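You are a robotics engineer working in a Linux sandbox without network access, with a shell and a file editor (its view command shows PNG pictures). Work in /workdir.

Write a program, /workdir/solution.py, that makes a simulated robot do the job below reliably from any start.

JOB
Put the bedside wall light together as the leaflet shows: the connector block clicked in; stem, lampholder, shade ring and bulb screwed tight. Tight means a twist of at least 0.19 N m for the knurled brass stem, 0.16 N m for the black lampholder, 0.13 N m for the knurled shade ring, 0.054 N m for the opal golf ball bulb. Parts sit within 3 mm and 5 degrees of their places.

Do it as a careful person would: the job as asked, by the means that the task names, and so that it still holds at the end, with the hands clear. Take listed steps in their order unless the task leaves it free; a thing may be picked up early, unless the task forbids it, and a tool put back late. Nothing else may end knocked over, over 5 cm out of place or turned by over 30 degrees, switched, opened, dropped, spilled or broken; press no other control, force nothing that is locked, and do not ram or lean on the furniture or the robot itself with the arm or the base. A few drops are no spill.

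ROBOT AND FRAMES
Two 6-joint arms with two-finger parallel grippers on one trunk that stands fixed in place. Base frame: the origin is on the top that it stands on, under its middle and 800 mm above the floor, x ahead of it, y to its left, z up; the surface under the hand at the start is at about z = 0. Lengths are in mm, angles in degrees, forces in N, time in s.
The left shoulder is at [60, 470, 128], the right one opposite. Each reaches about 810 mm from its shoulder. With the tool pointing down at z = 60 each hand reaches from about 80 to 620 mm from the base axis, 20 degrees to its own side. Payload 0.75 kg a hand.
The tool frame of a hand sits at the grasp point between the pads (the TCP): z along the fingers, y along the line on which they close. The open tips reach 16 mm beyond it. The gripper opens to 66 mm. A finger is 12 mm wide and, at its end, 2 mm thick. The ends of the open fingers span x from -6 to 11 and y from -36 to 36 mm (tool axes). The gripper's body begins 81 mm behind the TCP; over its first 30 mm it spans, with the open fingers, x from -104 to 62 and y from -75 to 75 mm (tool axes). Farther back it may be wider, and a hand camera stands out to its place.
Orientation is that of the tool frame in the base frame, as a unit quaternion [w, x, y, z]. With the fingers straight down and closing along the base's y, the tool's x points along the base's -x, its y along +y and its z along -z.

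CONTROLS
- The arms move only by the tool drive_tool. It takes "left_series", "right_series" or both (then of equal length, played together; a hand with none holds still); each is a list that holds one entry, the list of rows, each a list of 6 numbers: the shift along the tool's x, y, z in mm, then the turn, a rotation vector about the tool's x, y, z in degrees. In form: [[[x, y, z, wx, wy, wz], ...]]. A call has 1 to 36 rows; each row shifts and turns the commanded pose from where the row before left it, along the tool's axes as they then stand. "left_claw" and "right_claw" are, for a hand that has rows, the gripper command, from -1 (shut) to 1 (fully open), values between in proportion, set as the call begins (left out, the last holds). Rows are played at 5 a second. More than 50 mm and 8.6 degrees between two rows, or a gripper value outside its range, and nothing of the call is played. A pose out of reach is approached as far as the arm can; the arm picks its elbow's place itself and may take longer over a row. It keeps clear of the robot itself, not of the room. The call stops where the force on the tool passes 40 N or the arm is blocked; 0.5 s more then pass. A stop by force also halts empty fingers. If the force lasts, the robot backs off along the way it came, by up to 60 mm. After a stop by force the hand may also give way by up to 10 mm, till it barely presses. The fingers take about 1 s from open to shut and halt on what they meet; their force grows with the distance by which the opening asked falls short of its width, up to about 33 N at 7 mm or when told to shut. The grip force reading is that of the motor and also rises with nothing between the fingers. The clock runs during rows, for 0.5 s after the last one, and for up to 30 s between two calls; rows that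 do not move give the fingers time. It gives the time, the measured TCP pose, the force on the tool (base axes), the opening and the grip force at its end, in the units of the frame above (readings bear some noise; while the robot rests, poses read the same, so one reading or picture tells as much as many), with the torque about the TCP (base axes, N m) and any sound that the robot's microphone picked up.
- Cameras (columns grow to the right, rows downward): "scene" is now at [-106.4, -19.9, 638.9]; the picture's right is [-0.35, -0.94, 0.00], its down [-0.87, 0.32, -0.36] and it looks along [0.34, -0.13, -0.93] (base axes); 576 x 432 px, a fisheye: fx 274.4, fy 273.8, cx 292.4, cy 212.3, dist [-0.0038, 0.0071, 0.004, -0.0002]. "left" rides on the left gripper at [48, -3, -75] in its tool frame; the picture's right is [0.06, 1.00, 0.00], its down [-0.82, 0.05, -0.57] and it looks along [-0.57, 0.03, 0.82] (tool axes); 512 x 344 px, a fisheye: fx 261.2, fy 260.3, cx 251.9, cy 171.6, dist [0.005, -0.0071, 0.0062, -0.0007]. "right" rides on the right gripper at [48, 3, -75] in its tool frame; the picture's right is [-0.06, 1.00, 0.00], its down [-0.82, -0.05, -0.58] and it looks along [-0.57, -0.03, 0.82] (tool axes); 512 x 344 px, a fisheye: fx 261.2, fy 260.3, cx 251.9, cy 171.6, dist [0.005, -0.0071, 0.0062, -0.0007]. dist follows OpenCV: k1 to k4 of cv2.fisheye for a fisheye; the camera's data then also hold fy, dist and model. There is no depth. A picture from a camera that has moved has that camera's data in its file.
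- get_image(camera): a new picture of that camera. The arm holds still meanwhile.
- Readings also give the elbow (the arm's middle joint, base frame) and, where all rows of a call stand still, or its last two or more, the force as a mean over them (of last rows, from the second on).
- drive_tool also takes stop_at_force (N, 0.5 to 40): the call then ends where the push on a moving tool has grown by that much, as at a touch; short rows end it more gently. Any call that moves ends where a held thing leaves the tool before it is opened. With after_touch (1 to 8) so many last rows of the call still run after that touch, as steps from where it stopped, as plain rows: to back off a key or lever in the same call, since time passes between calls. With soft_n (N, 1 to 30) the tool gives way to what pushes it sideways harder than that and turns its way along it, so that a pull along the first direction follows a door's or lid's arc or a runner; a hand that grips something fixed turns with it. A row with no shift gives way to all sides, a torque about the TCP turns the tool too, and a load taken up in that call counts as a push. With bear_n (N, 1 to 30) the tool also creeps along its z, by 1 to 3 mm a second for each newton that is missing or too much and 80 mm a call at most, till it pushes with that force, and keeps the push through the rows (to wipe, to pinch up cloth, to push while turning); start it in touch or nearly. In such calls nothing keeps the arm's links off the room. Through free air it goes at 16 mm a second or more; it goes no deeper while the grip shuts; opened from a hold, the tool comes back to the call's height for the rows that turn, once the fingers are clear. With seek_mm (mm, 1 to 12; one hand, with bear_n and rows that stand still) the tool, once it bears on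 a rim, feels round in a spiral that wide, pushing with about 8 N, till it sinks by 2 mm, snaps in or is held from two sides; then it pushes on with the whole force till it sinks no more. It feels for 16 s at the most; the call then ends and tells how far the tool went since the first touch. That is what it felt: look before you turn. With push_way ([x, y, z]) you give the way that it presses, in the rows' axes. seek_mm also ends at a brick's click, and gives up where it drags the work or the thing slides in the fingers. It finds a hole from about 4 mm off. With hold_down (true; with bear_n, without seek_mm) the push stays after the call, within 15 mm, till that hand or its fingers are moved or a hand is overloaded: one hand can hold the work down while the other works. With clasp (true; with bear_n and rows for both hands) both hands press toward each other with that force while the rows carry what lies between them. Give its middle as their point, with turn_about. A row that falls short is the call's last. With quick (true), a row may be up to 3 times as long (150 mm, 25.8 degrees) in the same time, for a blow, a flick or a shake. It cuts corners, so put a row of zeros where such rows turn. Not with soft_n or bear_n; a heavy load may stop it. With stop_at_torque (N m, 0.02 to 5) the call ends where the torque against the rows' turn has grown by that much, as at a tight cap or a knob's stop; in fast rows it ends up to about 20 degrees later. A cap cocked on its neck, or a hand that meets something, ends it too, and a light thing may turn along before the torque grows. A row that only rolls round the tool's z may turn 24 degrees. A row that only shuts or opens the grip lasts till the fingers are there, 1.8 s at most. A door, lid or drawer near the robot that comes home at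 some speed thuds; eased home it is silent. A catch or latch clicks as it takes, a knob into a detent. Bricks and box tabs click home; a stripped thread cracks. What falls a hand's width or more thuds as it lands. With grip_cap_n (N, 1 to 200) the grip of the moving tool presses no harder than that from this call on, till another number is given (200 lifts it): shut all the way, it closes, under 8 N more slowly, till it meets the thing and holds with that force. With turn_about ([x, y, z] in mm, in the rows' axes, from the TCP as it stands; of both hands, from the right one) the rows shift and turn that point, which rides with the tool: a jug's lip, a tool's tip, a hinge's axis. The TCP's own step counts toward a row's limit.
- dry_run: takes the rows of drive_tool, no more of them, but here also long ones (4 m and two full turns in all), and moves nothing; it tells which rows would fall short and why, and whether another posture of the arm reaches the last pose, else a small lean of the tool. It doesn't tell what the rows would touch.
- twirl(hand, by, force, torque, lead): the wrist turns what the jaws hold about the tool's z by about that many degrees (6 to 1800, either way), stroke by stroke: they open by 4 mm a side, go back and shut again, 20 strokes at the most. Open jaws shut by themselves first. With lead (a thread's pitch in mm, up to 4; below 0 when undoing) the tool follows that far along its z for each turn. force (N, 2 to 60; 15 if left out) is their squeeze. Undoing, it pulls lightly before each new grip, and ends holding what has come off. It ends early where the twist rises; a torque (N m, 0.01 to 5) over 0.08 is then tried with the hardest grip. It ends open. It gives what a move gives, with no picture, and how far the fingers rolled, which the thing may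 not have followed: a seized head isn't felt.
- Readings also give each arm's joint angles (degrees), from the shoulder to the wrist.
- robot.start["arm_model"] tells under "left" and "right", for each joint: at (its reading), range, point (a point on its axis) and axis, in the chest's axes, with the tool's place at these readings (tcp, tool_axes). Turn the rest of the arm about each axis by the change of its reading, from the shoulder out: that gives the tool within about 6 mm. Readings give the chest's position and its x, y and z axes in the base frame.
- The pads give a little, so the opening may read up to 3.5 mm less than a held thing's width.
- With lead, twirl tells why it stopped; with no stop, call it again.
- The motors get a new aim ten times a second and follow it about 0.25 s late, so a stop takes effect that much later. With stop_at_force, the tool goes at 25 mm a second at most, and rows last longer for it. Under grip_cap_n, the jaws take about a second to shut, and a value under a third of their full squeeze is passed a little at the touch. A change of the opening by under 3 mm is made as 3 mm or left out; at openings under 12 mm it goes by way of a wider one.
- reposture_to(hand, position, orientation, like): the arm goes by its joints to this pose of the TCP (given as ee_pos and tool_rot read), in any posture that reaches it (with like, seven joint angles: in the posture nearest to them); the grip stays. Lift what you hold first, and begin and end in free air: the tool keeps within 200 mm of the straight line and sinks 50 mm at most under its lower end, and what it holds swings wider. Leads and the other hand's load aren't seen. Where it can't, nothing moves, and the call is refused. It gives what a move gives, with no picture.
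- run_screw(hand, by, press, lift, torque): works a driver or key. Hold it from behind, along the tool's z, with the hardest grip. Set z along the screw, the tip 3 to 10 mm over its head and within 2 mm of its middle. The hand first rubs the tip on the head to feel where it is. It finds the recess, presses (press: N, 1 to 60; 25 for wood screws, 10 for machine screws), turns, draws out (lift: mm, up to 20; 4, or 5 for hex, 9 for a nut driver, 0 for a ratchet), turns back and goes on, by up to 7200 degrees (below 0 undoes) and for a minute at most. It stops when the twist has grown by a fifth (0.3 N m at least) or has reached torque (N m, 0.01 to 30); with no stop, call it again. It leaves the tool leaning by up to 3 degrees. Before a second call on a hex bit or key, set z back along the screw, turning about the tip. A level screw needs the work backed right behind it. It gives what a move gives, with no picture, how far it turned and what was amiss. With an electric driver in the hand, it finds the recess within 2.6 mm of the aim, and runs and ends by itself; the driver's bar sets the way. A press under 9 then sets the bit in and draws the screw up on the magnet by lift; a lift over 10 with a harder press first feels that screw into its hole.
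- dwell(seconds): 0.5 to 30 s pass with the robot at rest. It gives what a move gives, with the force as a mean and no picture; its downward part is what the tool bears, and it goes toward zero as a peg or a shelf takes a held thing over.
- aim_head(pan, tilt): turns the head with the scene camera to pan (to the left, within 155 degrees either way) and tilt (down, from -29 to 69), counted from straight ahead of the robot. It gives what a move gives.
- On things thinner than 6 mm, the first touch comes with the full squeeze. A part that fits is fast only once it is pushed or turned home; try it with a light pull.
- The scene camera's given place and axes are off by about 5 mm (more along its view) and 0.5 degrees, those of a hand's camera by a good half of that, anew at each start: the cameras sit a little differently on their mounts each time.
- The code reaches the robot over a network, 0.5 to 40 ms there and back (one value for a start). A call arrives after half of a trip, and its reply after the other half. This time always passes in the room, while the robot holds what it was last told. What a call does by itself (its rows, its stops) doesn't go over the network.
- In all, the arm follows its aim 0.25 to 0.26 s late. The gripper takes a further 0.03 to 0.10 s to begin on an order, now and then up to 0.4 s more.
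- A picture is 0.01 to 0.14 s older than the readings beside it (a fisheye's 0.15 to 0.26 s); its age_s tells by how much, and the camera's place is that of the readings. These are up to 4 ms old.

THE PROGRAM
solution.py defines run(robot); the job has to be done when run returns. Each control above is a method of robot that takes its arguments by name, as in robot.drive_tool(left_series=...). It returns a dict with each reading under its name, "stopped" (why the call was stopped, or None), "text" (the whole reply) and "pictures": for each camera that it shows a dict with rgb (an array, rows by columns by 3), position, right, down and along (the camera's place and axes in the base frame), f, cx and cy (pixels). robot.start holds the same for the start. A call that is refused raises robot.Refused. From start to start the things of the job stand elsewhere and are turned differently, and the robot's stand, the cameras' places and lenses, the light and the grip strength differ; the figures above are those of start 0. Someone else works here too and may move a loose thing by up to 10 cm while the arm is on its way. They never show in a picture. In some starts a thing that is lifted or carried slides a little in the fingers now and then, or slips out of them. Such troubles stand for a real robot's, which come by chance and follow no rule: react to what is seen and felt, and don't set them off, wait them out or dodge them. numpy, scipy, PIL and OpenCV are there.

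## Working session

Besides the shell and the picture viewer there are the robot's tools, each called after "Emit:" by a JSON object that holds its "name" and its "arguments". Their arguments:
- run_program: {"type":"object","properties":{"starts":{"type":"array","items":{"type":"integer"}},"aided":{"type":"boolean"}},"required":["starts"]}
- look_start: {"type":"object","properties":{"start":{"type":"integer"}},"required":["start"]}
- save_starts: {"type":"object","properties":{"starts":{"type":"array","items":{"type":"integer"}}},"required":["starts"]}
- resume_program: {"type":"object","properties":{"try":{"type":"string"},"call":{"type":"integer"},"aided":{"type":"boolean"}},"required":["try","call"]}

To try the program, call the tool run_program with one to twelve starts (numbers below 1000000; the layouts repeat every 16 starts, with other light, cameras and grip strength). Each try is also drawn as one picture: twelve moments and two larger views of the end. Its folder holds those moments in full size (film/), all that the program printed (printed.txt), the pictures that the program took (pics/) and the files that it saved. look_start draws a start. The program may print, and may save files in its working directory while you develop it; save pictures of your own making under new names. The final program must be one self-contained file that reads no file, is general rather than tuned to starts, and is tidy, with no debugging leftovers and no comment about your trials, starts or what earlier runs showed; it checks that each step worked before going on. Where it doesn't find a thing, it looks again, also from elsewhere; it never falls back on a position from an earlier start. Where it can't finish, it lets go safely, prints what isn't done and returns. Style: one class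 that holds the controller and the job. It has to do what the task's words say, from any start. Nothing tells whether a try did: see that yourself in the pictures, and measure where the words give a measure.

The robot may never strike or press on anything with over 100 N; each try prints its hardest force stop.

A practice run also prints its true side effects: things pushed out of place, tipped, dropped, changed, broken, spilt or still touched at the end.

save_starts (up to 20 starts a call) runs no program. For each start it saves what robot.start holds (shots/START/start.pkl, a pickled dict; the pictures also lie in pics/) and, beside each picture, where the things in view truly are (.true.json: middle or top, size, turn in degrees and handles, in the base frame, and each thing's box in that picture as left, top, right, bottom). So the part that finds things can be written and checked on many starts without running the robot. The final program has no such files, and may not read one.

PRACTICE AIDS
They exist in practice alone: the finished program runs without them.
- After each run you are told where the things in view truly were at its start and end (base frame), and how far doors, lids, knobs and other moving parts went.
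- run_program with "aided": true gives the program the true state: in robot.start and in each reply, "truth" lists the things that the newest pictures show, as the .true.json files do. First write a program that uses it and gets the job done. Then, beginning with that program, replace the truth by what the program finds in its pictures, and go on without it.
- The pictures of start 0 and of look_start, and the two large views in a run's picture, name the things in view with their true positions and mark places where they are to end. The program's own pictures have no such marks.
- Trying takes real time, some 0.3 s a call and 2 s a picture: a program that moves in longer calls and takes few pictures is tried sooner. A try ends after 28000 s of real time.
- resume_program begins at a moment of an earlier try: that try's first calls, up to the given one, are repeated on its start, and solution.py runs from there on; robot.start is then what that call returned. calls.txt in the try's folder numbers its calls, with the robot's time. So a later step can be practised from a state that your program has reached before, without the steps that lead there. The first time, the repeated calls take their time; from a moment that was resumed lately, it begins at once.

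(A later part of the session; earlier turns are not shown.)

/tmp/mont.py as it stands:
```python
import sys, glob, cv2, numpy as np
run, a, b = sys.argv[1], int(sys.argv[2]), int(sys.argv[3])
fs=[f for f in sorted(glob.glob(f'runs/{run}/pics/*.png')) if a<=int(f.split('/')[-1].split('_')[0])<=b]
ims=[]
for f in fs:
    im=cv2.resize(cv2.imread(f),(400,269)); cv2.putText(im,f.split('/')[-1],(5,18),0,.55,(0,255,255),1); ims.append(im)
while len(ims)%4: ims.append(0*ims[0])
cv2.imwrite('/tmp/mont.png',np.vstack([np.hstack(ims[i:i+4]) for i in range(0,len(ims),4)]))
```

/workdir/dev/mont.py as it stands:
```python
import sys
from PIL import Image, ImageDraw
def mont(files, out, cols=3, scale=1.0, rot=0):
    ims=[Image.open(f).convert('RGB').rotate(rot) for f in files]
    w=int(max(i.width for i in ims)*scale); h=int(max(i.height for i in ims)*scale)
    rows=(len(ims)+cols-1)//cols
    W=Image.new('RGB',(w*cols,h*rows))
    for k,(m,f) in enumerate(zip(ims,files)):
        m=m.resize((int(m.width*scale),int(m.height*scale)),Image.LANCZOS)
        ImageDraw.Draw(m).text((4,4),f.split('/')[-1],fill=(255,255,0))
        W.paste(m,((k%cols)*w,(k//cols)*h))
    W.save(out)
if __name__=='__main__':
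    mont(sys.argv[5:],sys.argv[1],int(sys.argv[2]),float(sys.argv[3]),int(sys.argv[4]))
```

View /workdir/runs/043_start47/film.png

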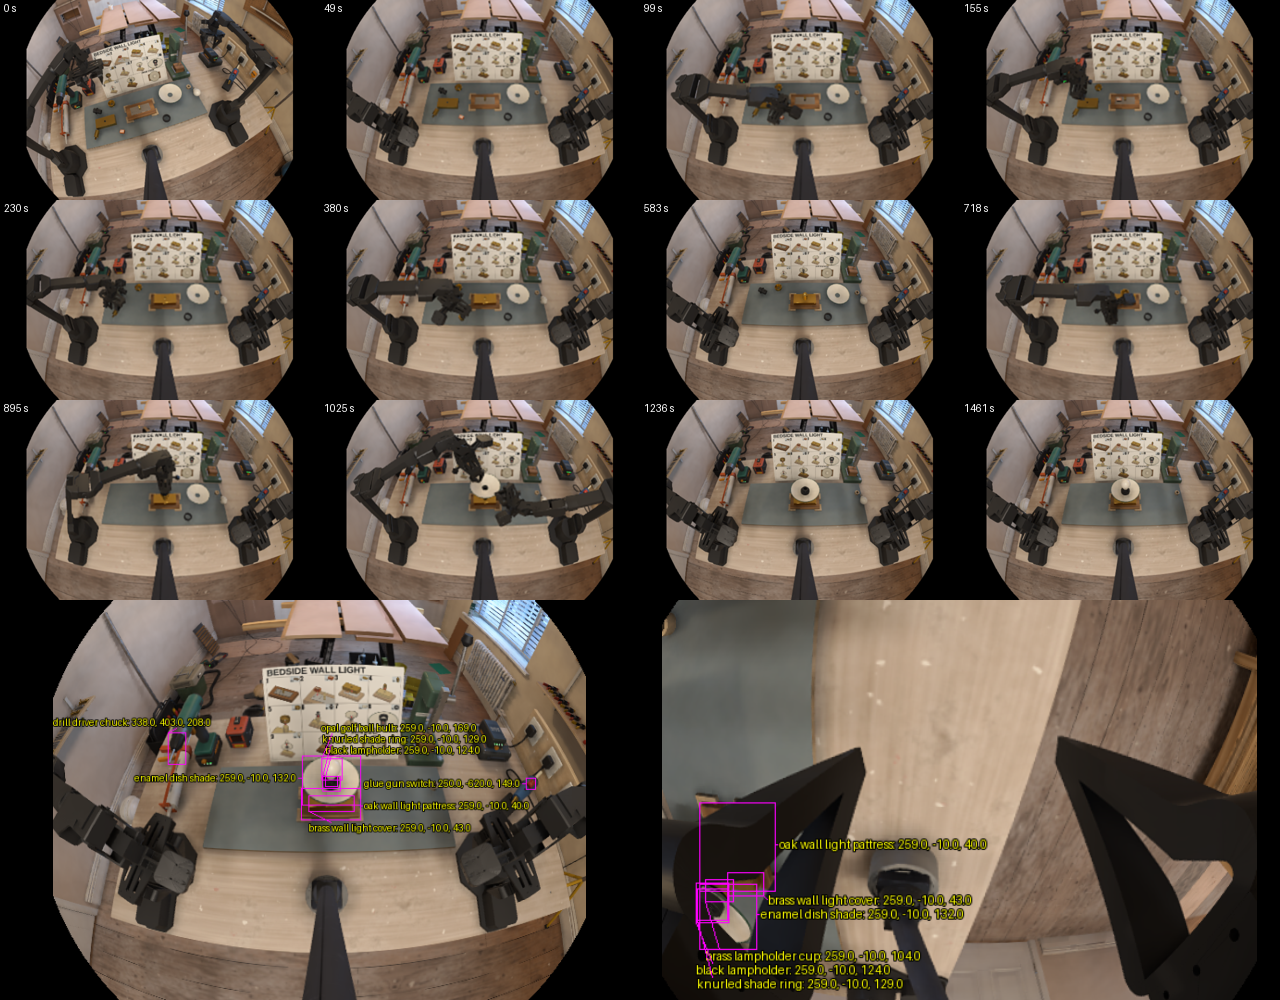

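```bash
cd /workdir && cat dev/x_tight.py; cat > /tmp/blk.py <<'E'
import glob, cv2, numpy as np
runs=['042_start56','043_start31','043_start47','043_start63','043_start57','043_start58','043_start59','043_start60','043_start61','043_start68']
ims=[]
for r in runs:
    fs=sorted(glob.glob(f'runs/{r}/pics/*.png'))
    scenes=[i for i,f in enumerate(fs) if 'scene' in f]
    # the head picture that follows the block's inspection
    idx=[i for i in scenes if int(fs[i].split('/')[-1][:3])>60][0]
    print(r,[fs[i].split('/')[-1] for i in scenes][:7])
    for f in fs[idx-2:idx]:
        im=cv2.resize(cv2.imread(f),(400,269)); cv2.putText(im,r[4:]+' '+f.split('/')[-1],(5,18),0,.55,(0,255,255),1); ims.append(im)
cv2.imwrite('/tmp/blocks.png',np.vstack([np.hstack(ims[i:i+4]) for i in range(0,len(ims),4)]))
E
python3 /tmp/blk.py
```

```text
def probing(d, arm, part, twist):
    r = Fitter.tighten(d, arm, part, twist)
    if r:
        name = WORD.get(part.name, part.name)
        d.regrip(arm, part); d.shut(arm, part.squeeze); d.snap(arm); r0 = arm.sense * arm.q[5]
        d.say('PROBE', part.name, 'start yaw', d.spy.true(name)['yaw'], 'tw %.3f' % arm.twist)
        for k in (.6, .8, 1., 1.15, 1.3, 1.5):
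            free = Fitter.roll(d, arm, arm.sense * arm.command[5] + 10, .3, stop_at_torque=max(.02, k * part.thread.tight))
            d.send(arm, [arm.command] * 3); d.snap(arm)
            d.say('PROBE', part.name, '%.3f' % (k * part.thread.tight), 'free' if free else d.spy.calls[-3][2]['stopped'][:18], 'rolled %.2f tw %.3f' % (arm.sense * arm.q[5] - r0, arm.twist), 'yaw', d.spy.true(name)['yaw'])
    return r
Dev.tighten = probing
042_start56 ['000_scene.png', '009_scene.png', '010_scene.png', '045_scene.png', '099_scene.png', '135_scene.png', '262_scene.png']
043_start31 ['000_scene.png', '009_scene.png', '010_scene.png', '045_scene.png', '084_scene.png', '121_scene.png', '294_scene.png']
043_start47 ['000_scene.png', '009_scene.png', '010_scene.png', '045_scene.png', '089_scene.png', '130_scene.png', '155_scene.png']
043_start63 ['000_scene.png', '009_scene.png', '010_scene.png', '045_scene.png', '089_scene.png', '099_scene.png', '140_scene.png']
043_start57 ['000_scene.png', '009_scene.png', '010_scene.png', '045_scene.png', '086_scene.png', '125_scene.png', '147_scene.png']
043_start58 ['000_scene.png', '009_scene.png', '010_scene.png', '045_scene.png', '204_scene.png', '241_scene.png', '369_scene.png']
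043_start59 ['000_scene.png', '009_scene.png', '010_scene.png', '045_scene.png', '086_scene.png', '121_scene.png', '227_scene.png']
043_start60 ['000_scene.png', '009_scene.png', '010_scene.png', '045_scene.png', '087_scene.png', '122_scene.png', '239_scene.png']
043_start61 ['000_scene.png', '009_scene.png', '010_scene.png', '045_scene.png', '089_scene.png', '127_scene.png', '244_scene.png']
043_start68 ['000_scene.png', '009_scene.png', '010_scene.png', '045_scene.png', '090_scene.png', '130_scene.png', '223_scene.png']
```

View /tmp/blocks.png

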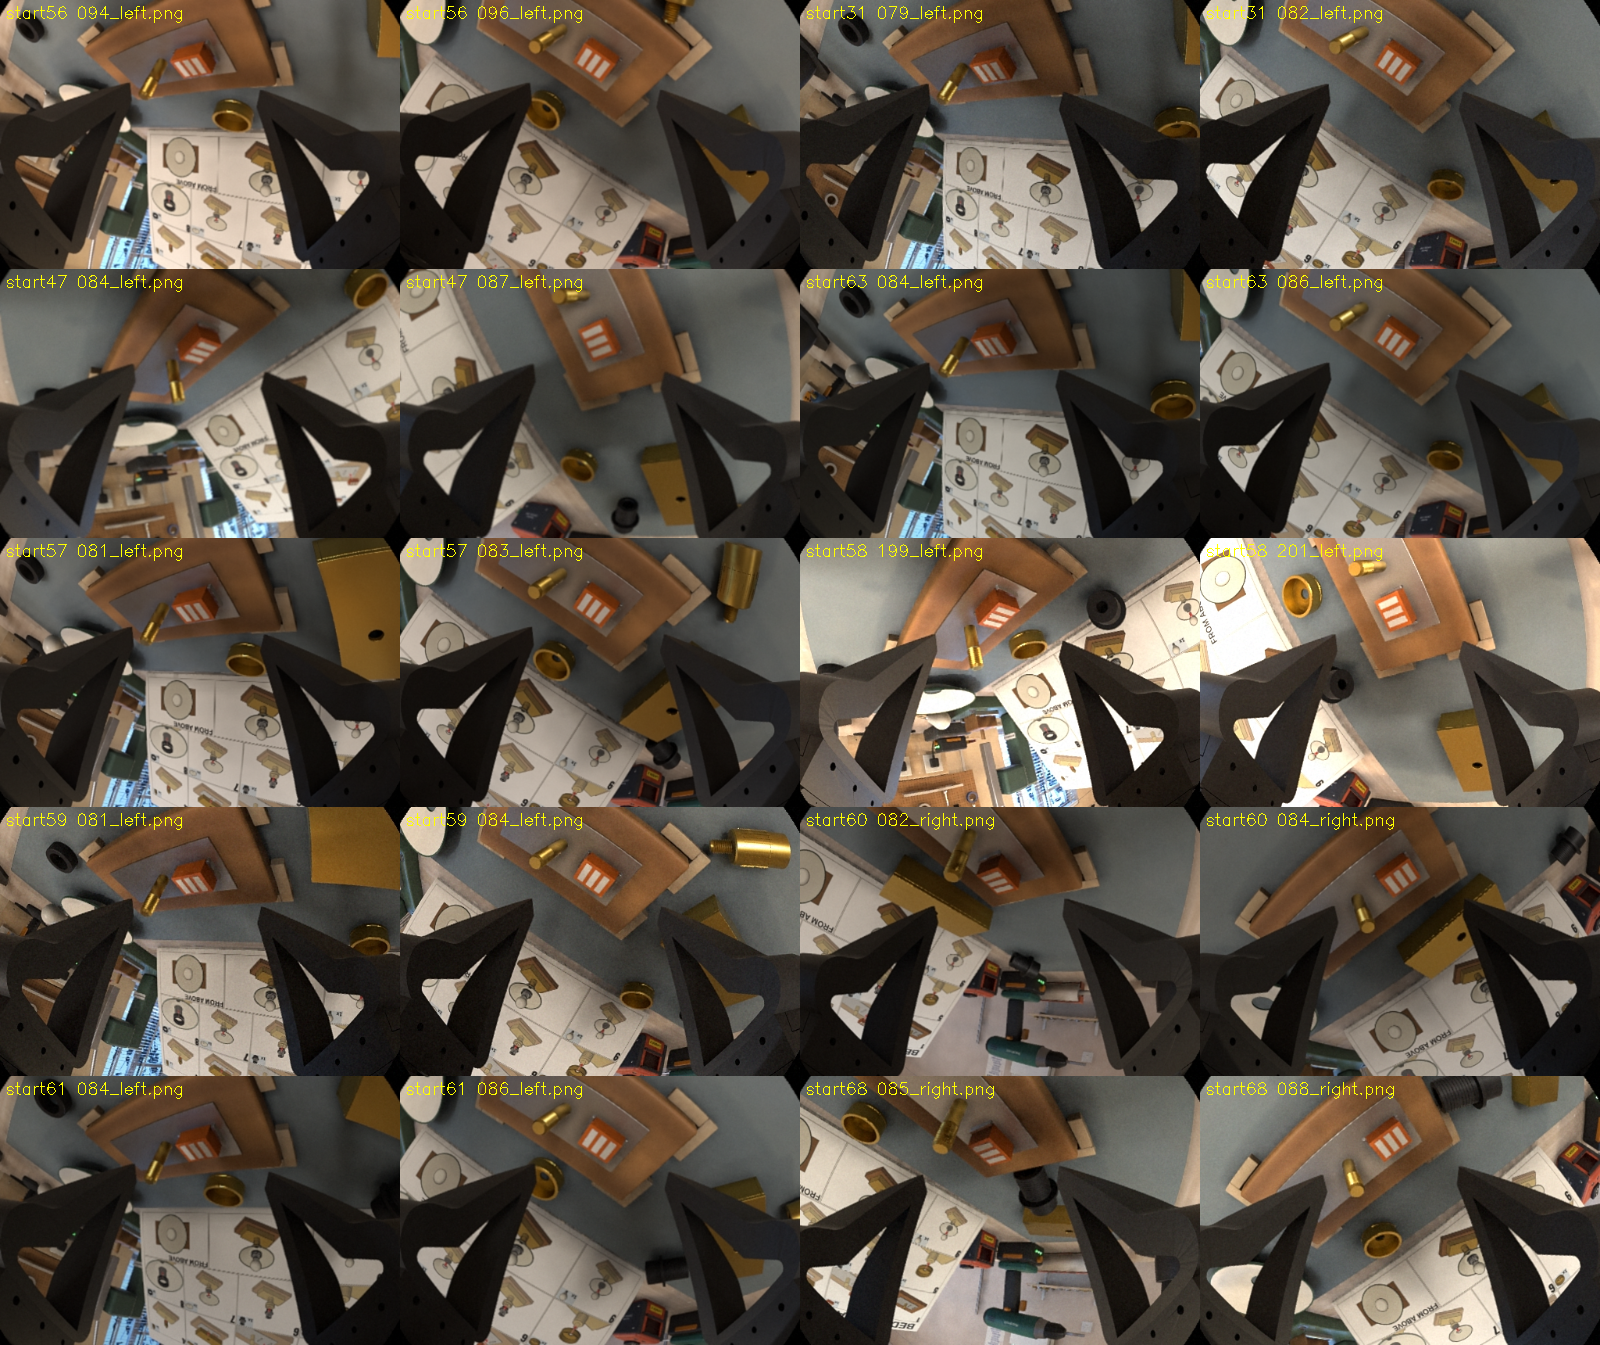

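```bash
cd /workdir && ls runs/043_start58/pics/*.png | awk -F/ '{print $NF}' | awk -F_ '$1+0>44 && $1+0<205' | tr '\n' ' '; python3 /tmp/mont.py 043_start58 46 150; cp /tmp/mont.png /tmp/m58.png; python3 /tmp/mont.py 043_start57 126 200; cp /tmp/mont.png /tmp/m57.png
```

```text
045_scene.png 048_left.png 051_left.png 054_left.png 056_left.png 059_left.png 061_left.png 064_left.png 069_right.png 072_right.png 074_right.png 076_right.png 079_right.png 081_right.png 083_right.png 086_right.png 089_left.png 092_left.png 094_left.png 097_left.png 104_left.png 106_left.png 112_left.png 118_left.png 125_left.png 135_left.png 140_left.png 150_left.png 156_left.png 162_left.png 167_left.png 173_left.png 180_left.png 185_left.png 199_left.png 201_left.png 204_scene.png 
```

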